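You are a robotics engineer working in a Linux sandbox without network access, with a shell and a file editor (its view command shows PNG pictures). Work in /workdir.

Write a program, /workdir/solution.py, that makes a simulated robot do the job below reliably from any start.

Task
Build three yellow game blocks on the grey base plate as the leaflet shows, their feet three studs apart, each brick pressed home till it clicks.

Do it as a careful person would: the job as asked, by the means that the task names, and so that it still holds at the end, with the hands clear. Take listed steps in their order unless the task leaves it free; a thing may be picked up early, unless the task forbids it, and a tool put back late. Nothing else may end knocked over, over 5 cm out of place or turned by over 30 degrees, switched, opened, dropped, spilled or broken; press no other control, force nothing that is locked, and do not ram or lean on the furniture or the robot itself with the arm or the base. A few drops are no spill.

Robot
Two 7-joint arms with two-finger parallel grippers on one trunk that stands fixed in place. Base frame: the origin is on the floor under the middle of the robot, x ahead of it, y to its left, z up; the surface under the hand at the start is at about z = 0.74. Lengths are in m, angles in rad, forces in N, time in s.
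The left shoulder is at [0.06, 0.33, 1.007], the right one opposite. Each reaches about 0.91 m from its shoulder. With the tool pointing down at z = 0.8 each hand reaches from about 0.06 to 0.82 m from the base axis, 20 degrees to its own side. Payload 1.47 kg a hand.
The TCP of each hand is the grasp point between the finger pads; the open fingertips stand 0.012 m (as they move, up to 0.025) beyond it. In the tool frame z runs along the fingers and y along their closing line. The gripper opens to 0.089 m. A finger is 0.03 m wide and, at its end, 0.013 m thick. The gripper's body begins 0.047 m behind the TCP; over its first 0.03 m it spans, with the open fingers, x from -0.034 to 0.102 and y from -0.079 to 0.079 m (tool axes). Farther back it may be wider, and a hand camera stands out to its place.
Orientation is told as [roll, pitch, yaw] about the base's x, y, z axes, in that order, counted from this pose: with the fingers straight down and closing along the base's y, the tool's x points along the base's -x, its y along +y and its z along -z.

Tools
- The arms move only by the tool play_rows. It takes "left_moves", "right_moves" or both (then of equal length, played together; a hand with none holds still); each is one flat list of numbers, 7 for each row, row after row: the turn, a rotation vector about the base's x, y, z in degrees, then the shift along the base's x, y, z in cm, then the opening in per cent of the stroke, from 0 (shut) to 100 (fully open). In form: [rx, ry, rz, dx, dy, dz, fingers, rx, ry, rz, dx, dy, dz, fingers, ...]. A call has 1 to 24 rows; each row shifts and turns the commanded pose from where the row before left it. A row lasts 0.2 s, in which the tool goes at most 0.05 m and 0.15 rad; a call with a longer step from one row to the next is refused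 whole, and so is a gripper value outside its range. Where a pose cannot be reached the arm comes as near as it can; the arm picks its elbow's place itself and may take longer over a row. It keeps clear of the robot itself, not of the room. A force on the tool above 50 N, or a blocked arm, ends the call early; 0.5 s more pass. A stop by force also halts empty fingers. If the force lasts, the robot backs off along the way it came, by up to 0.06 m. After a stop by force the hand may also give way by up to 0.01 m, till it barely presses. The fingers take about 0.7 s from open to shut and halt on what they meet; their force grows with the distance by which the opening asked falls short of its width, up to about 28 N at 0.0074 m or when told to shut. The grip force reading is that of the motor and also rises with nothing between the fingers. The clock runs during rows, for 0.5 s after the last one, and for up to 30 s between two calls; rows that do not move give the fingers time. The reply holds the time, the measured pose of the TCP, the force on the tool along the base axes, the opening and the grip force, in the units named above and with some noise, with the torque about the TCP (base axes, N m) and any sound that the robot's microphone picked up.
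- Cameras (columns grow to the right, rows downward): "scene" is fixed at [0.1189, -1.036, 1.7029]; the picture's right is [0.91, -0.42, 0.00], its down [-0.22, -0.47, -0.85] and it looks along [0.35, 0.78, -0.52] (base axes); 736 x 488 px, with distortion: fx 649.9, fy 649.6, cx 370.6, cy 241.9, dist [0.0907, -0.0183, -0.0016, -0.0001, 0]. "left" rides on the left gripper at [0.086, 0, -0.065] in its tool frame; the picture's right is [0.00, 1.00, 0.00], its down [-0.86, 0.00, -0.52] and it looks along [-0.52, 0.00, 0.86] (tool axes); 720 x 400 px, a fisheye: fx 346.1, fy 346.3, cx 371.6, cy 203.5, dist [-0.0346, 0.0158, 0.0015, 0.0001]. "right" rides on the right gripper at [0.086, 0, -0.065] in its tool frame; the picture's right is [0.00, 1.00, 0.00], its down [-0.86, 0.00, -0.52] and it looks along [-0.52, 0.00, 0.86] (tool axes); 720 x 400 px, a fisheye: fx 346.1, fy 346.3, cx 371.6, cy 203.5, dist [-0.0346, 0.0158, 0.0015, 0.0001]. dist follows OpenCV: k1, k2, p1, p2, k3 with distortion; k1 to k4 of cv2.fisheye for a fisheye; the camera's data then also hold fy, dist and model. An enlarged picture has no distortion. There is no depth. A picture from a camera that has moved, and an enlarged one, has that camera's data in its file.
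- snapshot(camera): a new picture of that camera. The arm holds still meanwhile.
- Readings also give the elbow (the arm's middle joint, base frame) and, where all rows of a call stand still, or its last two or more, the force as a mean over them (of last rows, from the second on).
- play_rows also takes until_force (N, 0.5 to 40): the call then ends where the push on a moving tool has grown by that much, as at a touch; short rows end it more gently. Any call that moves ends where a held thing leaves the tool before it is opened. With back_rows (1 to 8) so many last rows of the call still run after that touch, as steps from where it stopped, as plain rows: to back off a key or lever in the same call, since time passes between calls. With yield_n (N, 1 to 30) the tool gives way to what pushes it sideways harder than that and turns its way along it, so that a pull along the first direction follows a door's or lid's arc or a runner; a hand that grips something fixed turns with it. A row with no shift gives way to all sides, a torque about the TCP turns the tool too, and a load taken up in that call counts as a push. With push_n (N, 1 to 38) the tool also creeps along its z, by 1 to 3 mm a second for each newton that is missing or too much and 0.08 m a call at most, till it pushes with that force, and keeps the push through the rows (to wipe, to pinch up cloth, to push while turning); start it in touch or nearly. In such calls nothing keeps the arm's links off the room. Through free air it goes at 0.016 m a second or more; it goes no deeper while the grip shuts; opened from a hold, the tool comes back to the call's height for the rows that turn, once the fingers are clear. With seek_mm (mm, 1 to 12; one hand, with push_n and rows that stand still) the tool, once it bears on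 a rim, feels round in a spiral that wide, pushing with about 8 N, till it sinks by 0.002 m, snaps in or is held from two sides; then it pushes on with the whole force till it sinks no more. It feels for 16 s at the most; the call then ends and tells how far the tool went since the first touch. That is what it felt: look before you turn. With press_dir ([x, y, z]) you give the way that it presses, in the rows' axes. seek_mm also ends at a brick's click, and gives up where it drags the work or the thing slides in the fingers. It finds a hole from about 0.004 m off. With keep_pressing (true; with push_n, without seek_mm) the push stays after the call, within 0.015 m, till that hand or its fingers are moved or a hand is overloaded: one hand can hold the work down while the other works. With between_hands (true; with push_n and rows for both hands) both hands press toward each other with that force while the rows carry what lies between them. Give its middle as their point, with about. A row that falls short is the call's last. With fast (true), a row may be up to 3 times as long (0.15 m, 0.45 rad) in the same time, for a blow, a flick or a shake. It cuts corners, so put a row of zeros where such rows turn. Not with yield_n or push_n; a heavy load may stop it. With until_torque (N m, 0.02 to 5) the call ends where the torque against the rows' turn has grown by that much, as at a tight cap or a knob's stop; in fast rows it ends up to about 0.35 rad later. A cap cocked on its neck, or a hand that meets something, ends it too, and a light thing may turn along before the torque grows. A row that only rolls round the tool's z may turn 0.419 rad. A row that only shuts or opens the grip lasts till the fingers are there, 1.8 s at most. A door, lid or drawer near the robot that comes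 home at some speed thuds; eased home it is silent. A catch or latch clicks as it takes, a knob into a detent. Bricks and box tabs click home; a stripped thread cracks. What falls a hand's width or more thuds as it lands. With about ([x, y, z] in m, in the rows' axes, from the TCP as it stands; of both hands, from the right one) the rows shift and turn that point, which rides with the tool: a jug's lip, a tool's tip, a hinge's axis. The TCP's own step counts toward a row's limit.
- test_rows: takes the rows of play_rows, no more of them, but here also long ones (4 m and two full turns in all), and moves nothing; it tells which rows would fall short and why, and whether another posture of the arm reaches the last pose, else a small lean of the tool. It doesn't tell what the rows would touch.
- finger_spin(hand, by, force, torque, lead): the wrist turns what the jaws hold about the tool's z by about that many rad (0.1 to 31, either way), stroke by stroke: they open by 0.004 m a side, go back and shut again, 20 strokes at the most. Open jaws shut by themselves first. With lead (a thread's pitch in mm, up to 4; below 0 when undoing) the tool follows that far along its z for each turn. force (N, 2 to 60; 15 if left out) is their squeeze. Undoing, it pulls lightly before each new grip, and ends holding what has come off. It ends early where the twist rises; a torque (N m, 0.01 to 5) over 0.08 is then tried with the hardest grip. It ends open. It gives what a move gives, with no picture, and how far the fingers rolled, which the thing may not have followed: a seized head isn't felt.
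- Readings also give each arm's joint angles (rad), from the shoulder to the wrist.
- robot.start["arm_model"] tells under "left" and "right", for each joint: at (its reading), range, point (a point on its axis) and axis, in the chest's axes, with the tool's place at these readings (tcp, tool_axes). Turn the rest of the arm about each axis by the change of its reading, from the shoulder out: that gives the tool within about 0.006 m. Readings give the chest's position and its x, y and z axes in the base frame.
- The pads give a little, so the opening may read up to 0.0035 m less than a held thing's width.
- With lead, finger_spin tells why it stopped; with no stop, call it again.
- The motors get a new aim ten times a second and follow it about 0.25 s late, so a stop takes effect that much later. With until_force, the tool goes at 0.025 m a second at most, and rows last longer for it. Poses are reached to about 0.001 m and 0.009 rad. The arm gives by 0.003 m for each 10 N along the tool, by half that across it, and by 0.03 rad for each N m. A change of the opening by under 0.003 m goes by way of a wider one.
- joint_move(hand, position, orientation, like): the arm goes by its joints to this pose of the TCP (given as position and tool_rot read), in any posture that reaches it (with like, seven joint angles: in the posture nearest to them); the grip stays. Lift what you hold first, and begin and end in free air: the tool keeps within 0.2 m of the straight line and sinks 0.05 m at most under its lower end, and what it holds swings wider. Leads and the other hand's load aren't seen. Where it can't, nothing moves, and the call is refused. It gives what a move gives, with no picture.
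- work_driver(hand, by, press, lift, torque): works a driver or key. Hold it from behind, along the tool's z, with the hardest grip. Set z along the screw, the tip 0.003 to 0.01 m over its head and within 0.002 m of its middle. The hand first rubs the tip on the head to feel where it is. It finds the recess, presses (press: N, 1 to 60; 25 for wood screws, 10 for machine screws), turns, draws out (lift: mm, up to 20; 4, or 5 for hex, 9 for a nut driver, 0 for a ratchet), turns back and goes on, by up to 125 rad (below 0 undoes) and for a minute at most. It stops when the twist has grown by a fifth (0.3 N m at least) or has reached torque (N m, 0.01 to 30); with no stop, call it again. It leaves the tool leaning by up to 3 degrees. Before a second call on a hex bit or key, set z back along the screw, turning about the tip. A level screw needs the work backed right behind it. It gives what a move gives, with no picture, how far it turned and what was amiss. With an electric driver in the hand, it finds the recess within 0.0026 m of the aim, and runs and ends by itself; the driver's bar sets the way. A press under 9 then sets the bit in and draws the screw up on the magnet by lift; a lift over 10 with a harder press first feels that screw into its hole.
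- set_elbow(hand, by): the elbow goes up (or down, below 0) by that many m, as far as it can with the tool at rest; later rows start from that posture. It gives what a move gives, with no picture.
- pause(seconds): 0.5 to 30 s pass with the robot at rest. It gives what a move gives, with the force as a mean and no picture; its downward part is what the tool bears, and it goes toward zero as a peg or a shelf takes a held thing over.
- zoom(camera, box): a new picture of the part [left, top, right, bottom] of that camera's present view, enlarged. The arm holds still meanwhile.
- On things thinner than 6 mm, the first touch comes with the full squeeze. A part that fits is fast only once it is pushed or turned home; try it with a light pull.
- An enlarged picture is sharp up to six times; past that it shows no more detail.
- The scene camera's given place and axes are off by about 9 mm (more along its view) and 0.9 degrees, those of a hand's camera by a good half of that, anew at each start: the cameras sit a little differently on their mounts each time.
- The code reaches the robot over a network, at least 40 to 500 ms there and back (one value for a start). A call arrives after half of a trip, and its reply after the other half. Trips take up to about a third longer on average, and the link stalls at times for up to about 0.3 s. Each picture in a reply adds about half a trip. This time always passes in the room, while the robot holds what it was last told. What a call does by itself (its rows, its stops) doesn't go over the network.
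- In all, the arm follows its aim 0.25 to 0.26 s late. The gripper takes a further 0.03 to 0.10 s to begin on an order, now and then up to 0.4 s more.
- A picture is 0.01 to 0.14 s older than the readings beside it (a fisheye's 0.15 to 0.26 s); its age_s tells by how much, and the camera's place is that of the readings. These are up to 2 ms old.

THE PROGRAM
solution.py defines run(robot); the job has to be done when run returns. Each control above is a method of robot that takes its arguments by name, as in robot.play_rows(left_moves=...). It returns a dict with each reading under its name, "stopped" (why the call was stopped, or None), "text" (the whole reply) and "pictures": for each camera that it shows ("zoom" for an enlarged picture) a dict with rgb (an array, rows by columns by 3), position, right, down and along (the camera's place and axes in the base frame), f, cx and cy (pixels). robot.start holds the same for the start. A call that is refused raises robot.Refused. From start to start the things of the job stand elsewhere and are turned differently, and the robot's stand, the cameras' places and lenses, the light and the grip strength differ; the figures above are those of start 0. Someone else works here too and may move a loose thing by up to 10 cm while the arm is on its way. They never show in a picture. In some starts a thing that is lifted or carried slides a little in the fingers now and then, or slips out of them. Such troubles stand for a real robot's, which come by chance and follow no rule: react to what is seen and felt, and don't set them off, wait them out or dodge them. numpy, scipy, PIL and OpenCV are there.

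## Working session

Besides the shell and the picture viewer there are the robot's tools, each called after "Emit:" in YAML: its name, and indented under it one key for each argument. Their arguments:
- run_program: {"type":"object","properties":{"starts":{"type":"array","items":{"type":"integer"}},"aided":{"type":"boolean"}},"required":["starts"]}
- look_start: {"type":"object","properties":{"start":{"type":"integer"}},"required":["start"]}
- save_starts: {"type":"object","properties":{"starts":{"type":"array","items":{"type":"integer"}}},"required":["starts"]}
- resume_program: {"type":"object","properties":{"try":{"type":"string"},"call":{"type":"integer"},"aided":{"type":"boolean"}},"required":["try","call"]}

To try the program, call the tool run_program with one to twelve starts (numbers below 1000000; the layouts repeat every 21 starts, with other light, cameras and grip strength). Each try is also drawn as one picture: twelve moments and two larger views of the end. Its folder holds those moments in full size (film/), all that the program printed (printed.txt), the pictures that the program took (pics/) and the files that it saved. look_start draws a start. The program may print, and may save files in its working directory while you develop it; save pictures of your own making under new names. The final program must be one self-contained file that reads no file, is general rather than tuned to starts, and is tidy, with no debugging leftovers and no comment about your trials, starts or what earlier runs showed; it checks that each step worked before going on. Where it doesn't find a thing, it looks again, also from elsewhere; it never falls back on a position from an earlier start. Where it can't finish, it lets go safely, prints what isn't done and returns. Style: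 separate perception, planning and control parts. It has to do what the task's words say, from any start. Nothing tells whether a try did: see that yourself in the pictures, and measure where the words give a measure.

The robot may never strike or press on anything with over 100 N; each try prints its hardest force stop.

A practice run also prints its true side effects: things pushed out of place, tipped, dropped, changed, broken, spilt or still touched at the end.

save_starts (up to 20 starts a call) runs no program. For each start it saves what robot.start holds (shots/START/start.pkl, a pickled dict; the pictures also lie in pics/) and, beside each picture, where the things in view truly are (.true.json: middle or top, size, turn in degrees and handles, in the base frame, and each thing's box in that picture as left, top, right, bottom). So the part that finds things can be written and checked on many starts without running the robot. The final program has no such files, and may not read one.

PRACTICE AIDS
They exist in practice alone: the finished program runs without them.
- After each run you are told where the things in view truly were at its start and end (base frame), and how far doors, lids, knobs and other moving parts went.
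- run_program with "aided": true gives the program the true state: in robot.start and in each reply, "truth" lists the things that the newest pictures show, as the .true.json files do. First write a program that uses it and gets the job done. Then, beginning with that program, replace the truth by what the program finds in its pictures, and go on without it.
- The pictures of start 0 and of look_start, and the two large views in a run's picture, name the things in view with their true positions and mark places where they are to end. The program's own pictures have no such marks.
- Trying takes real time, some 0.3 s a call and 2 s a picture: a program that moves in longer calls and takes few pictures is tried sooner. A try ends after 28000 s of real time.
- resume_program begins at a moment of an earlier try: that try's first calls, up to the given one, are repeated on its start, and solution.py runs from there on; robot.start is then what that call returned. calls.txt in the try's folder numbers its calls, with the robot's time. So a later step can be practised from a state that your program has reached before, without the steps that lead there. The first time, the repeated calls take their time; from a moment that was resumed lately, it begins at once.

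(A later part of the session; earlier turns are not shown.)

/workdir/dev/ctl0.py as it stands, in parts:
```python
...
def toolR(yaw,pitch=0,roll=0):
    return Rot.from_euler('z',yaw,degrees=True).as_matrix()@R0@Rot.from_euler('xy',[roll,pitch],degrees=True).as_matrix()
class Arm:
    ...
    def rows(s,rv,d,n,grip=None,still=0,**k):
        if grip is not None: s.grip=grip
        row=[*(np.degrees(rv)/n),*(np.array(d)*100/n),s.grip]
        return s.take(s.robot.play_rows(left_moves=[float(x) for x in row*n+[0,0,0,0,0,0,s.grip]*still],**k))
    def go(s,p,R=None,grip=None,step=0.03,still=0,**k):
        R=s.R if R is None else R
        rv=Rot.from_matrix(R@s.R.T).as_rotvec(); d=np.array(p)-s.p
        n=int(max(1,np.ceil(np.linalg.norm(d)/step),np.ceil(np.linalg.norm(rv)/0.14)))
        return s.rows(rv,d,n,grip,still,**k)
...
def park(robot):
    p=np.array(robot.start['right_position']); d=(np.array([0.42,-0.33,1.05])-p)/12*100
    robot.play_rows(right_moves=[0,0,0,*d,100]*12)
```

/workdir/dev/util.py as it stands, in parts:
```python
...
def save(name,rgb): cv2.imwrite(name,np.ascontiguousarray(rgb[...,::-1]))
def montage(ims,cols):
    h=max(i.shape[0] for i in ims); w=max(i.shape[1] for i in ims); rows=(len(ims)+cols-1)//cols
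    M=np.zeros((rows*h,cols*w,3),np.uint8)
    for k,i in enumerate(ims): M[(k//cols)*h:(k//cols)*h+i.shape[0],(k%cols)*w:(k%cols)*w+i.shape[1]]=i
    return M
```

```bash
cd /workdir; head -26 runs/005_start7/printed.txt | cut -c1-75,115-; python3 - <<'EOF'
import sys; sys.path.insert(0,'dev')
from util import *
L=pickle.load(open('runs/005_start7/log.pkl','rb'))
for t,p,r,tr in L: print(t,p['rgb'].shape,p['f'],p['cx'],p['cy'],[ (x['centre'],x['yaw']) for x in (tr or []) if 'plate' in x['name']])
save('pics/v.png',montage([p['rgb'] for t,p,r,tr in L if t=='cal'][:6],3))
save('pics/v2.png',montage([p['rgb'] for t,p,r,tr in L if t!='cal'],3))
EOF
```

```text
a t 6.0 [0.5214, 0.2807, 0.9802] [0.0, 0.0, 0.0] F [-0.3, 0.1, -0.5] T [0.0el [0.1024, 0.2639, 1.2958] None []
b t 9.4 [0.548, 0.2789, 0.9786] [-0.003, 0.0, -1.569] F [-0.1, -0.4, -0.1] 1.538 el [0.1248, 0.2792, 1.2931] None []
c t 12.5 [0.5803, 0.28, 0.9809] [-0.002, -0.002, 3.14] F [0.4, -0.3, -0.2]  -0.079 el [0.1572, 0.2667, 1.2809] None []
d t 15.1 [0.5371, 0.3322, 0.8013] [0.0, 0.002, 3.142] F [-1.0, 0.7, 0.1] T 347 el [0.192, 0.2454, 1.2599] None []
still t 16.8 [0.5381, 0.3314, 0.8008] [0.002, 0.004, 3.142] F [-0.5, -0.1,  j7 -0.347 el [0.1932, 0.2466, 1.2598] None []
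still t 17.8 [0.538, 0.3315, 0.8007] [0.0, 0.002, 3.142] F [0.6, 0.1, 0.9] 347 el [0.1932, 0.2466, 1.2598] None []
+x.2 t 18.6 [0.5381, 0.3315, 0.8007] [0.0, 0.004, 3.142] F [0.7, -0.4, -0.4 -0.347 el [0.1932, 0.2466, 1.2598] None []
+x.2 t 19.5 [0.5371, 0.3313, 0.8011] [0.002, 0.002, 3.142] F [-0.6, -0.2, -2 j7 -0.347 el [0.1934, 0.2445, 1.2596] None []
+x.2 t 20.3 [0.5373, 0.3314, 0.8012] [0.0, 0.004, 3.142] F [-1.1, 0.1, 0.3].347 el [0.1934, 0.2445, 1.2596] None []
+x.2 t 21.2 [0.5385, 0.3311, 0.8015] [0.002, 0.004, 3.142] F [0.1, -0.2, 0.7 -0.347 el [0.1936, 0.2463, 1.2572] None []
+x.2 t 22.0 [0.5383, 0.3311, 0.8014] [0.0, 0.002, 3.142] F [0.6, -0.3, -0.97 -0.347 el [0.1936, 0.2463, 1.2572] None []
-x.2 t 22.8 [0.5371, 0.3314, 0.8012] [0.0, 0.002, 3.142] F [-0.5, 0.4, 0.7]-0.347 el [0.1909, 0.2448, 1.2591] None []
-x.2 t 23.6 [0.5372, 0.3314, 0.8012] [0.002, 0.004, 3.142] F [-0.8, 0.4, 0.7 -0.347 el [0.1909, 0.2448, 1.2591] None []
-x.2 t 24.4 [0.5372, 0.3314, 0.8012] [0.0, 0.002, 3.142] F [-0.4, 0.1, 0.9]0.347 el [0.1909, 0.2448, 1.2591] None []
-x.2 t 25.3 [0.5372, 0.3314, 0.8012] [0.0, 0.004, 3.142] F [-0.1, 0.0, -0.5.347 el [0.1909, 0.2448, 1.2591] None []
-x.2 t 26.1 [0.5372, 0.3314, 0.8012] [0.0, 0.004, 3.142] F [-1.3, 0.5, 0.4]7 -0.347 el [0.1909, 0.2448, 1.2591] None []
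+y.3 t 26.9 [0.5372, 0.3314, 0.8023] [0.0, 0.004, 3.142] F [1.4, -0.5, -0.2 -0.346 el [0.1888, 0.2487, 1.2609] None []
+y.3 t 27.7 [0.5372, 0.3314, 0.8022] [0.0, 0.002, 3.142] F [0.4, -0.5, -0.57 -0.346 el [0.1913, 0.2455, 1.2612] None []
+y.3 t 28.5 [0.5372, 0.3314, 0.8022] [0.0, 0.002, 3.142] F [-0.7, -0.1, 0.3.346 el [0.1913, 0.2455, 1.2612] None []
+y.3 t 29.4 [0.5374, 0.3326, 0.8024] [0.002, 0.004, 3.142] F [-0.2, -0.1, 0j7 -0.349 el [0.1924, 0.2454, 1.2594] None []
-y.3 t 30.3 [0.5374, 0.3323, 0.8027] [0.002, 0.002, -3.14] F [0.8, -0.6, 0. -0.332 el [0.1909, 0.2505, 1.2625] None []
-y.3 t 31.2 [0.5372, 0.3321, 0.8027] [0.001, 0.002, 3.142] F [-0.1, 0.2, -0j7 -0.332 el [0.1909, 0.2505, 1.2625] None []
-y.3 t 32.0 [0.5372, 0.3321, 0.8027] [0.001, 0.002, 3.142] F [0.7, 0.4, 0.5 -0.332 el [0.1909, 0.2505, 1.2625] None []
-y.3 t 32.8 [0.5364, 0.3321, 0.8025] [0.001, 0.004, 3.142] F [-1.0, 0.1, -00.332 el [0.1909, 0.2505, 1.2625] None []
+yaw t 33.6 [0.5364, 0.332, 0.8025] [0.001, 0.004, 3.142] F [0.3, -0.1, 0.47 -0.332 el [0.1909, 0.2505, 1.2625] None []
+yaw t 34.4 [0.5364, 0.332, 0.8025] [0.001, 0.002, 3.142] F [0.4, -0.2, -0.7 -0.332 el [0.1909, 0.2505, 1.2625] None []
side0 (488, 736, 3) 649.9 370.6 241.9 [([0.536, 0.332, 0.742], 91.0)]
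side90 (488, 736, 3) 649.9 370.6 241.9 [([0.536, 0.332, 0.742], 91.0)]
side180 (488, 736, 3) 649.9 370.6 241.9 [([0.536, 0.332, 0.742], 91.0)]
over (400, 720, 3) 346.1 371.6 203.5 [([0.536, 0.332, 0.742], 91.0)]
close (400, 720, 3) 346.1 371.6 203.5 [([0.549, 0.407, 0.742], 92.0)]
cal (720, 720, 3) 631.0 364.1 290.6 [([0.549, 0.407, 0.742], 92.0)]
cal (720, 720, 3) 631.0 364.1 290.6 [([0.549, 0.407, 0.742], 92.0)]
cal (720, 720, 3) 631.0 364.1 290.6 [([0.549, 0.407, 0.742], 92.0)]
cal (720, 720, 3) 631.0 364.1 290.6 [([0.549, 0.407, 0.742], 92.0)]
cal (720, 720, 3) 631.0 364.1 290.6 [([0.549, 0.407, 0.742], 92.0)]
cal (720, 720, 3) 631.0 364.1 290.6 [([0.549, 0.407, 0.742], 92.0)]
cal (720, 720, 3) 631.0 364.1 290.6 [([0.549, 0.407, 0.742], 92.0)]
cal (720, 720, 3) 631.0 364.1 290.6 [([0.549, 0.407, 0.742], 92.0)]
```

View /workdir/pics/v.png

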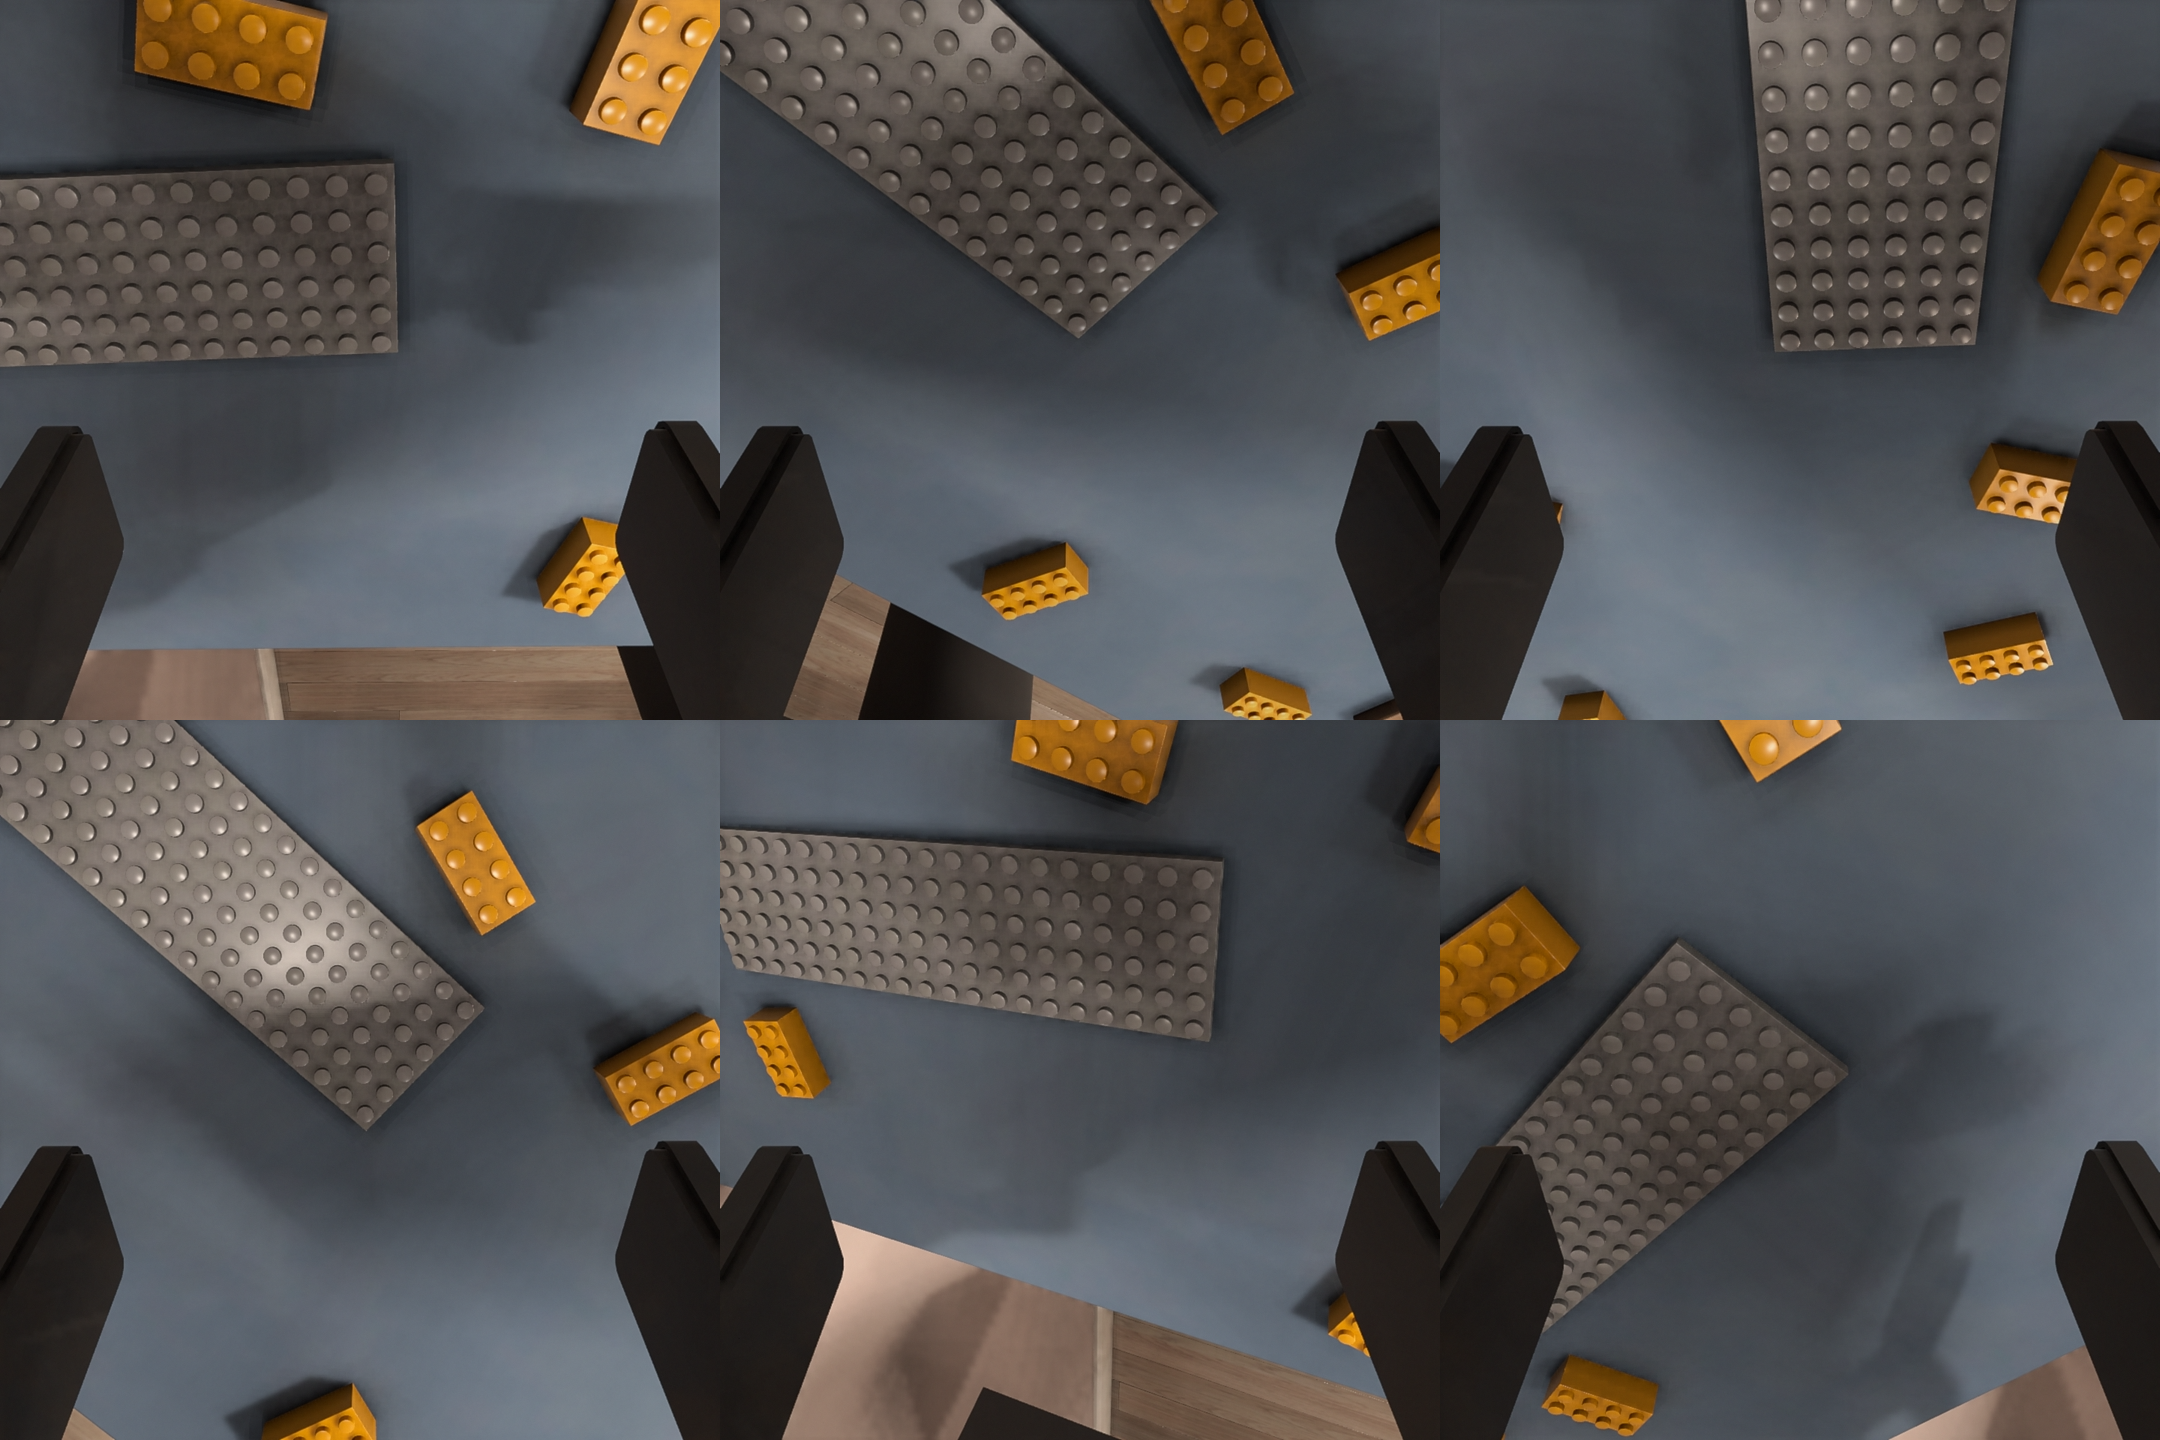

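View /workdir/pics/v2.png

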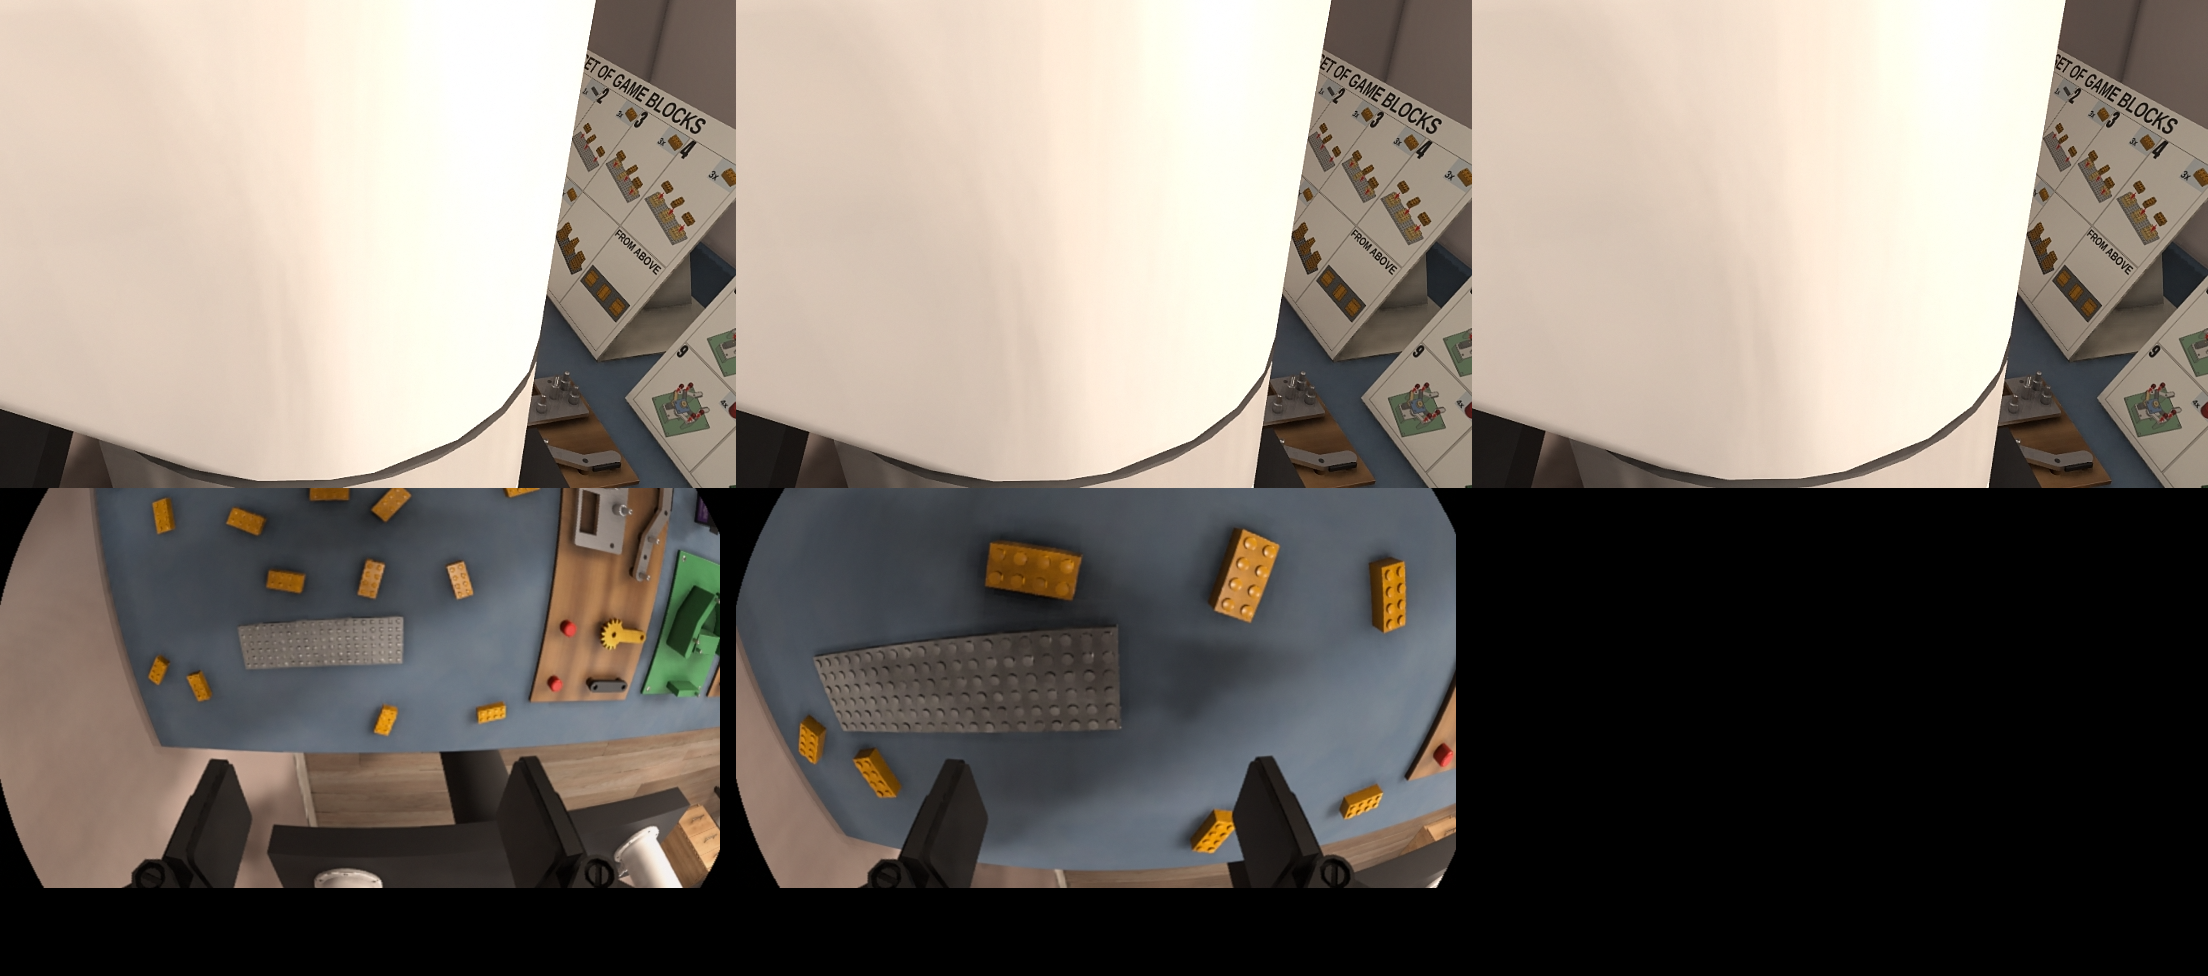

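```bash
cd /workdir; python3 - <<'EOF'
import sys; sys.path.insert(0,'dev')
from util import *
from scipy.spatial.transform import Rotation as Rot
np.set_printoptions(precision=4,suppress=True,linewidth=150)
L=pickle.load(open('runs/005_start7/log.pkl','rb'))
R0=np.diag([-1.,1,-1])
for t,p,r,tr in L[3:]:
    R=Rot.from_euler('xyz',r['left_tool_rot']).as_matrix()@R0
    print(t,R.T@(p['position']-r['left_position']),R.T@p['right'],R.T@p['along'],p['age_s'])
for i in range(8):
    s=pickle.load(open(f'shots/{i}/start.pkl','rb')); p=s['pictures']['left']; m=s['arm_model']['left']
    R=np.array(m['tool_axes']).T
    print(i,R.T@(p['position']-s['left_position']),R.T@p['right'],R.T@p['along'],np.array(m['tcp'])+s['chest position']-s['left_position'])
EOF
```

```text
over [ 0.0854 -0.0002 -0.0647] [ 0.002   1.     -0.0003] [-0.5175  0.0013  0.8556] 0.188
close [ 0.0855  0.0008 -0.0648] [0.0001 1.     0.0013] [-0.5171 -0.001   0.856 ] 0.197
cal [ 0.0851  0.0005 -0.0648] [0.0001 1.     0.0013] [-0.5172 -0.0011  0.8559] 0.186
cal [ 0.0855 -0.0003 -0.0644] [0.0001 1.     0.0015] [-0.5171 -0.0013  0.8559] 0.193
cal [ 0.0862 -0.0007 -0.0647] [0.0005 1.     0.0008] [-0.517  -0.0005  0.856 ] 0.19
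cal [ 0.0856 -0.0007 -0.0651] [ 0.0004  1.     -0.0004] [-0.5179  0.0005  0.8555] 0.187
cal [ 0.0853  0.0002 -0.0646] [ 0.0009  1.     -0.001 ] [-0.5169  0.0012  0.8561] 0.184
cal [ 0.0857  0.0009 -0.0644] [ 0.0005  1.     -0.0004] [-0.5184  0.0006  0.8551] 0.181
cal [ 0.0867  0.001  -0.0646] [-0.      1.     -0.0005] [-0.517   0.0004  0.8559] 0.202
cal [ 0.0857  0.0012 -0.0646] [-0.0001  1.      0.0003] [-0.5176 -0.0003  0.8557] 0.189
0 [ 0.0866  0.0012 -0.0646] [-0.      1.     -0.0004] [-0.5179  0.0003  0.8554] [ 0.     -0.0001  0.    ]
1 [ 0.0864 -0.0012 -0.0647] [0.0017 1.     0.0012] [-0.5178 -0.      0.8556] [ 0.     -0.0004  0.    ]
2 [ 0.0851 -0.0005 -0.0645] [ 0.0004  1.     -0.0016] [-0.5179  0.0016  0.8554] [-0.0001  0.0001  0.0001]
3 [ 0.0856 -0.0001 -0.0646] [-0.0014  1.      0.0004] [-0.5172 -0.0011  0.8558] [-0.0001  0.0003  0.0003]
4 [ 0.0856  0.0004 -0.0647] [ 0.0002  1.     -0.0009] [-0.5175  0.0009  0.8558] [ 0.0001 -0.0003  0.    ]
5 [ 0.0869 -0.0009 -0.065 ] [ 0.0024  1.     -0.0002] [-0.5171  0.0014  0.856 ] [ 0.     -0.0001  0.0001]
6 [ 0.0874 -0.001  -0.0645] [0.0001 1.     0.0009] [-0.5174 -0.0009  0.8557] [ 0.     -0.0002 -0.0001]
7 [ 0.0873 -0.0003 -0.0647] [0.0003 1.     0.    ] [-0.5165  0.0002  0.8563] [ 0.     -0.0001  0.0001]
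```

```bash
cd /workdir; cat dev/ctl0.py > solution.py; cat >> solution.py <<'EOF'
def run(robot):
    a=Arm(robot); park(robot)
    a.go([0.52,0.28,0.95],toolR(-90)); a.go([0.52,0.28,0.85],toolR(-180))
    base=a.p.copy(); cmd=np.zeros(3); rec=[]
    def mv(tag,d,n=1,still=0,**k):
        nonlocal cmd
        a.rows(np.zeros(3),np.array(d)/1000,n,still=still,**k); cmd=cmd+d
        e=(a.p-base)*1000-cmd
        print(tag,d,'err',np.round(e,1),a.r['left_tool_rot'],np.round(np.array(a.r['left_elbow'])*1000,1),a.r['t'])
    for k in range(2):
        mv('s',[0,0,0],4)
    for s in (1.5,3,6):
        for d in ([s,0,0],[-s,0,0],[0,s,0],[0,-s,0],[0,0,s],[0,0,-s]): mv('one',d)
    for d in ([0,0,6],[0,0,-6],[0,0,6],[0,0,-6]): mv('six',d,6)
    for d in ([0,0,6],[0,0,-6],[0,0,6],[0,0,-6]): mv('until',d,2,until_force=5)
    for d in ([0,0,6],[0,0,-6],[0.3,0,0],[0.3,0,0],[0.3,0,0],[0.3,0,0]): mv('yield',d,2,yield_n=3)
    for d in ([0,0,0],[0,0,0],[0.3,0,0],[0.3,0,0]): mv('push',d,1,push_n=2)
    print(a.r['text'])
EOF
```

```text
(no output)
```

Emit:
run_program:
  starts: [8]
  aided: true

```text
start 8: the program ran to its end; ended at 49 s after 41 calls; force stops 0; side effects: none; picture: runs/006_start8/film.png
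truly, at the start (base frame, m): grey base plate middle [0.569, 0.238, 0.742], turned -4.0 degrees; yellow two-by-four brick middle [0.736, 0.18, 0.746], turned -3.0 degrees; yellow two-by-four brick middle [0.675, 0.478, 0.746], turned 90.0 degrees; yellow two-by-four brick middle [0.794, 0.437, 0.746], turned -54.0 degrees; yellow two-by-four brick middle [0.609, 0.409, 0.746], turned -85.0 degrees; yellow two-by-four brick middle [0.591, 0.151, 0.746], turned -1.0 degrees; yellow two-by-four brick middle [0.723, 0.137, 0.746], turned 154.0 degrees; yellow two-by-four brick middle [0.68, 0.324, 0.746], turned 112.0 degrees; yellow two-by-four brick middle [0.656, 0.123, 0.746], turned -12.0 degrees; yellow two-by-four brick middle [0.682, 0.406, 0.746], turned 20.0 degrees; yellow two-by-four brick middle [0.502, 0.319, 0.746], turned 17.0 degrees; yellow two-by-four brick middle [0.516, 0.464, 0.746], turned 150.0 degrees; yellow two-by-four brick middle [0.574, 0.103, 0.746], turned -129.0 degrees; yellow two-by-four brick middle [0.51, 0.411, 0.746], turned 112.0 degrees; yellow two-by-four brick middle [0.586, 0.344, 0.746], turned -85.0 degrees; yellow two-by-four brick middle [0.735, 0.239, 0.746], turned 53.0 degrees
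truly, at the end (base frame, m): grey base plate middle [0.569, 0.238, 0.742], turned -4.0 degrees; yellow two-by-four brick middle [0.736, 0.18, 0.746], turned -3.0 degrees; yellow two-by-four brick middle [0.675, 0.478, 0.746], turned 90.0 degrees; yellow two-by-four brick middle [0.794, 0.437, 0.746], turned -54.0 degrees; yellow two-by-four brick middle [0.609, 0.409, 0.746], turned -85.0 degrees; yellow two-by-four brick middle [0.591, 0.151, 0.746], turned -1.0 degrees; yellow two-by-four brick middle [0.723, 0.137, 0.746], turned 154.0 degrees; yellow two-by-four brick middle [0.68, 0.324, 0.746], turned 112.0 degrees; yellow two-by-four brick middle [0.656, 0.123, 0.746], turned -12.0 degrees; yellow two-by-four brick middle [0.682, 0.406, 0.746], turned 20.0 degrees; yellow two-by-four brick middle [0.502, 0.319, 0.746], turned 17.0 degrees; yellow two-by-four brick middle [0.516, 0.464, 0.746], turned 150.0 degrees; yellow two-by-four brick middle [0.574, 0.103, 0.746], turned -129.0 degrees; yellow two-by-four brick middle [0.51, 0.411, 0.746], turned 112.0 degrees; yellow two-by-four brick middle [0.586, 0.344, 0.746], turned -85.0 degrees; yellow two-by-four brick middle [0.735, 0.239, 0.746], turned 53.0 degrees
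0.6 -0.1  0.7] [0.004, 0.007, -3.14] [ 152.3  356.  1290.4] 26.5
one [0, 0, -6] err [ 0.1 -0.1  0.4] [0.003, 0.005, -3.14] [ 155.6  362.1 1287.6] 27.4
six [0, 0, 6] err [0.  0.7 0.1] [0.004, 0.007, -3.14] [ 153.2  359.2 1288.9] 29.2
six [0, 0, -6] err [-0.7  0.8  0.7] [0.004, 0.007, -3.14] [ 155.4  358.6 1287.5] 31.1
six [0, 0, 6] err [0.2 0.5 0.1] [0.004, 0.007, -3.14] [ 153.8  359.3 1288.3] 32.9
six [0, 0, -6] err [-1.  -0.3  0.5] [0.004, 0.007, -3.14] [ 158.7  357.9 1289.8] 34.7
until [0, 0, 6] err [-1.1  0.1  0.4] [0.004, 0.007, -3.14] [ 150.8  355.3 1286.6] 35.8
until [0, 0, -6] err [-0.9  0.3  0.3] [0.005, 0.005, -3.14] [ 157.4  360.7 1287.6] 36.8
until [0, 0, 6] err [-0.1  0.2  1. ] [0.004, 0.007, -3.14] [ 153.4  357.  1287.6] 37.9
until [0, 0, -6] err [-0.1  0.3 -0.3] [0.005, 0.005, -3.14] [ 156.1  360.5 1287.2] 39.0
yield [0, 0, 6] err [-0.2 -0.1 -0.3] [0.004, 0.007, -3.139] [ 152.6  356.8 1286.7] 40.0
yield [0, 0, -6] err [-0.1  0.2 -0.2] [0.005, 0.005, -3.14] [ 155.   358.6 1288.4] 41.0
yield [0.3, 0, 0] err [-0.4  0.2 -0.1] [0.003, 0.007, -3.14] [ 155.   358.6 1288.4] 42.1
yield [0.3, 0, 0] err [-0.7  0.2 -0.1] [0.003, 0.007, -3.14] [ 155.   358.6 1288.4] 43.1
yield [0.3, 0, 0] err [-1.   0.2 -0.1] [0.003, 0.007, -3.14] [ 155.   358.6 1288.4] 44.1
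yield [0.3, 0, 0] err [-0.4  0.  -0.2] [0.003, 0.007, -3.14] [ 157.5  359.6 1287.7] 45.2
push [0, 0, 0] err [-0.5  0.1 -1. ] [0.003, 0.007, -3.14] [ 158.2  357.4 1283.2] 46.0
push [0, 0, 0] err [-0.2  0.  -2.1] [0.003, 0.007, -3.14] [ 158.2  357.4 1283.2] 46.9
push [0.3, 0, 0] err [-0.6  0.  -2.2] [0.003, 0.007, -3.14] [ 158.2  357.4 1283.2] 47.7
push [0.3, 0, 0] err [-0.8  0.1 -3.6] [0.003, 0.007, -3.14] [ 159.8  360.8 1287.5] 48.6
t: 48.6
left_position: [0.5223, 0.282, 0.8459]
left_tool_rot: [0.003, 0.007, -3.14]
left_contact_force: [-0.4, -0.5, -0.6]
left_ft_torque: [0.03, 0.03, 0.0]
left_width: 0.0889
left_gripper_force: 0.1
left_joint angles: [-0.66, 0.211, 0.775, 2.232, -0.209, 0.763, 0.258]
left_elbow: [0.1598, 0.3608, 1.2875]
right_position: [0.4184, -0.3302, 1.0481]
right_tool_rot: [0.0, 0.0, 0.0]
right_contact_force: [-0.5, -0.1, -0.4]
right_ft_torque: [0.01, 0.0, -0.02]
right_width: 0.0888
right_gripper_force: 0.0
right_joint angles: [0.222, -0.419, -0.183, 2.208, -0.075, 1.347, -3.07]
right_elbow: [-0.0104, -0.3575, 1.2963]
left joints allow a turn about the tool's z of: [3.84, -2.793]
chest position: [0.0002, 0.0002, 1.0069]
chest axes: [[1.0, 0.0, 0.0], [0.0, 1.0, 0.0], [0.0, 0.0, 1.0]]
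```

```bash
cd /workdir; head -24 runs/006_start8/printed.txt
```

```text
s [0, 0, 0] err [-0.1  0.1  0. ] [0.004, 0.007, -3.14] [ 156.2  360.6 1289.7] 10.6
s [0, 0, 0] err [-0.1  0.1  0. ] [0.004, 0.007, -3.14] [ 156.2  360.6 1289.7] 12.0
one [1.5, 0, 0] err [-0.2  0.1 -0.1] [0.004, 0.007, -3.14] [ 158.5  360.1 1285.4] 12.8
one [-1.5, 0, 0] err [-0.4  0.3 -0.1] [0.005, 0.007, -3.14] [ 157.9  361.4 1286.9] 13.7
one [0, 1.5, 0] err [-1.2  0.1  0. ] [0.005, 0.007, -3.14] [ 155.9  361.9 1285.7] 14.5
one [0, -1.5, 0] err [-0.9  0.6  0.1] [0.004, 0.007, -3.14] [ 158.   360.1 1286. ] 15.4
one [0, 0, 1.5] err [-0.9  0.7 -0.4] [0.004, 0.007, -3.14] [ 157.9  359.6 1286.5] 16.2
one [0, 0, -1.5] err [-0.7  0.7  0.2] [0.004, 0.007, -3.14] [ 158.1  362.  1288.1] 17.1
one [3, 0, 0] err [-0.6  1.1 -0.3] [0.004, 0.007, -3.14] [ 161.3  362.2 1283.9] 17.9
one [-3, 0, 0] err [-0.5  0.6  0.1] [0.004, 0.007, -3.14] [ 158.   362.8 1289.6] 18.9
one [0, 3, 0] err [-0.4 -0.1  0.8] [0.005, 0.007, -3.14] [ 156.3  363.1 1284.4] 19.8
one [0, -3, 0] err [-0.7  0.7 -0.2] [0.004, 0.007, -3.14] [ 155.3  361.2 1286.8] 20.6
one [0, 0, 3] err [-0.9 -0.2  0.3] [0.004, 0.007, -3.14] [ 159.2  356.  1287.1] 21.4
one [0, 0, -3] err [-0.8  0.2  0.5] [0.005, 0.005, -3.14] [ 150.9  359.8 1288. ] 22.3
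one [6, 0, 0] err [0.3 0.4 0.7] [0.005, 0.007, -3.14] [ 163.7  362.7 1284.2] 23.1
one [-6, 0, 0] err [0.5 0.9 0.8] [0.004, 0.007, -3.14] [ 156.8  363.1 1285.3] 24.0
one [0, 6, 0] err [0.9 0.4 0.5] [0.005, 0.007, -3.14] [ 156.8  363.1 1285.3] 24.8
one [0, -6, 0] err [-0.7 -0.4  0.7] [0.004, 0.007, -3.14] [ 157.7  359.7 1288.9] 25.7
one [0, 0, 6] err [-0.6 -0.1  0.7] [0.004, 0.007, -3.14] [ 152.3  356.  1290.4] 26.5
one [0, 0, -6] err [ 0.1 -0.1  0.4] [0.003, 0.005, -3.14] [ 155.6  362.1 1287.6] 27.4
six [0, 0, 6] err [0.  0.7 0.1] [0.004, 0.007, -3.14] [ 153.2  359.2 1288.9] 29.2
six [0, 0, -6] err [-0.7  0.8  0.7] [0.004, 0.007, -3.14] [ 155.4  358.6 1287.5] 31.1
six [0, 0, 6] err [0.2 0.5 0.1] [0.004, 0.007, -3.14] [ 153.8  359.3 1288.3] 32.9
six [0, 0, -6] err [-1.  -0.3  0.5] [0.004, 0.007, -3.14] [ 158.7  357.9 1289.8] 34.7
```

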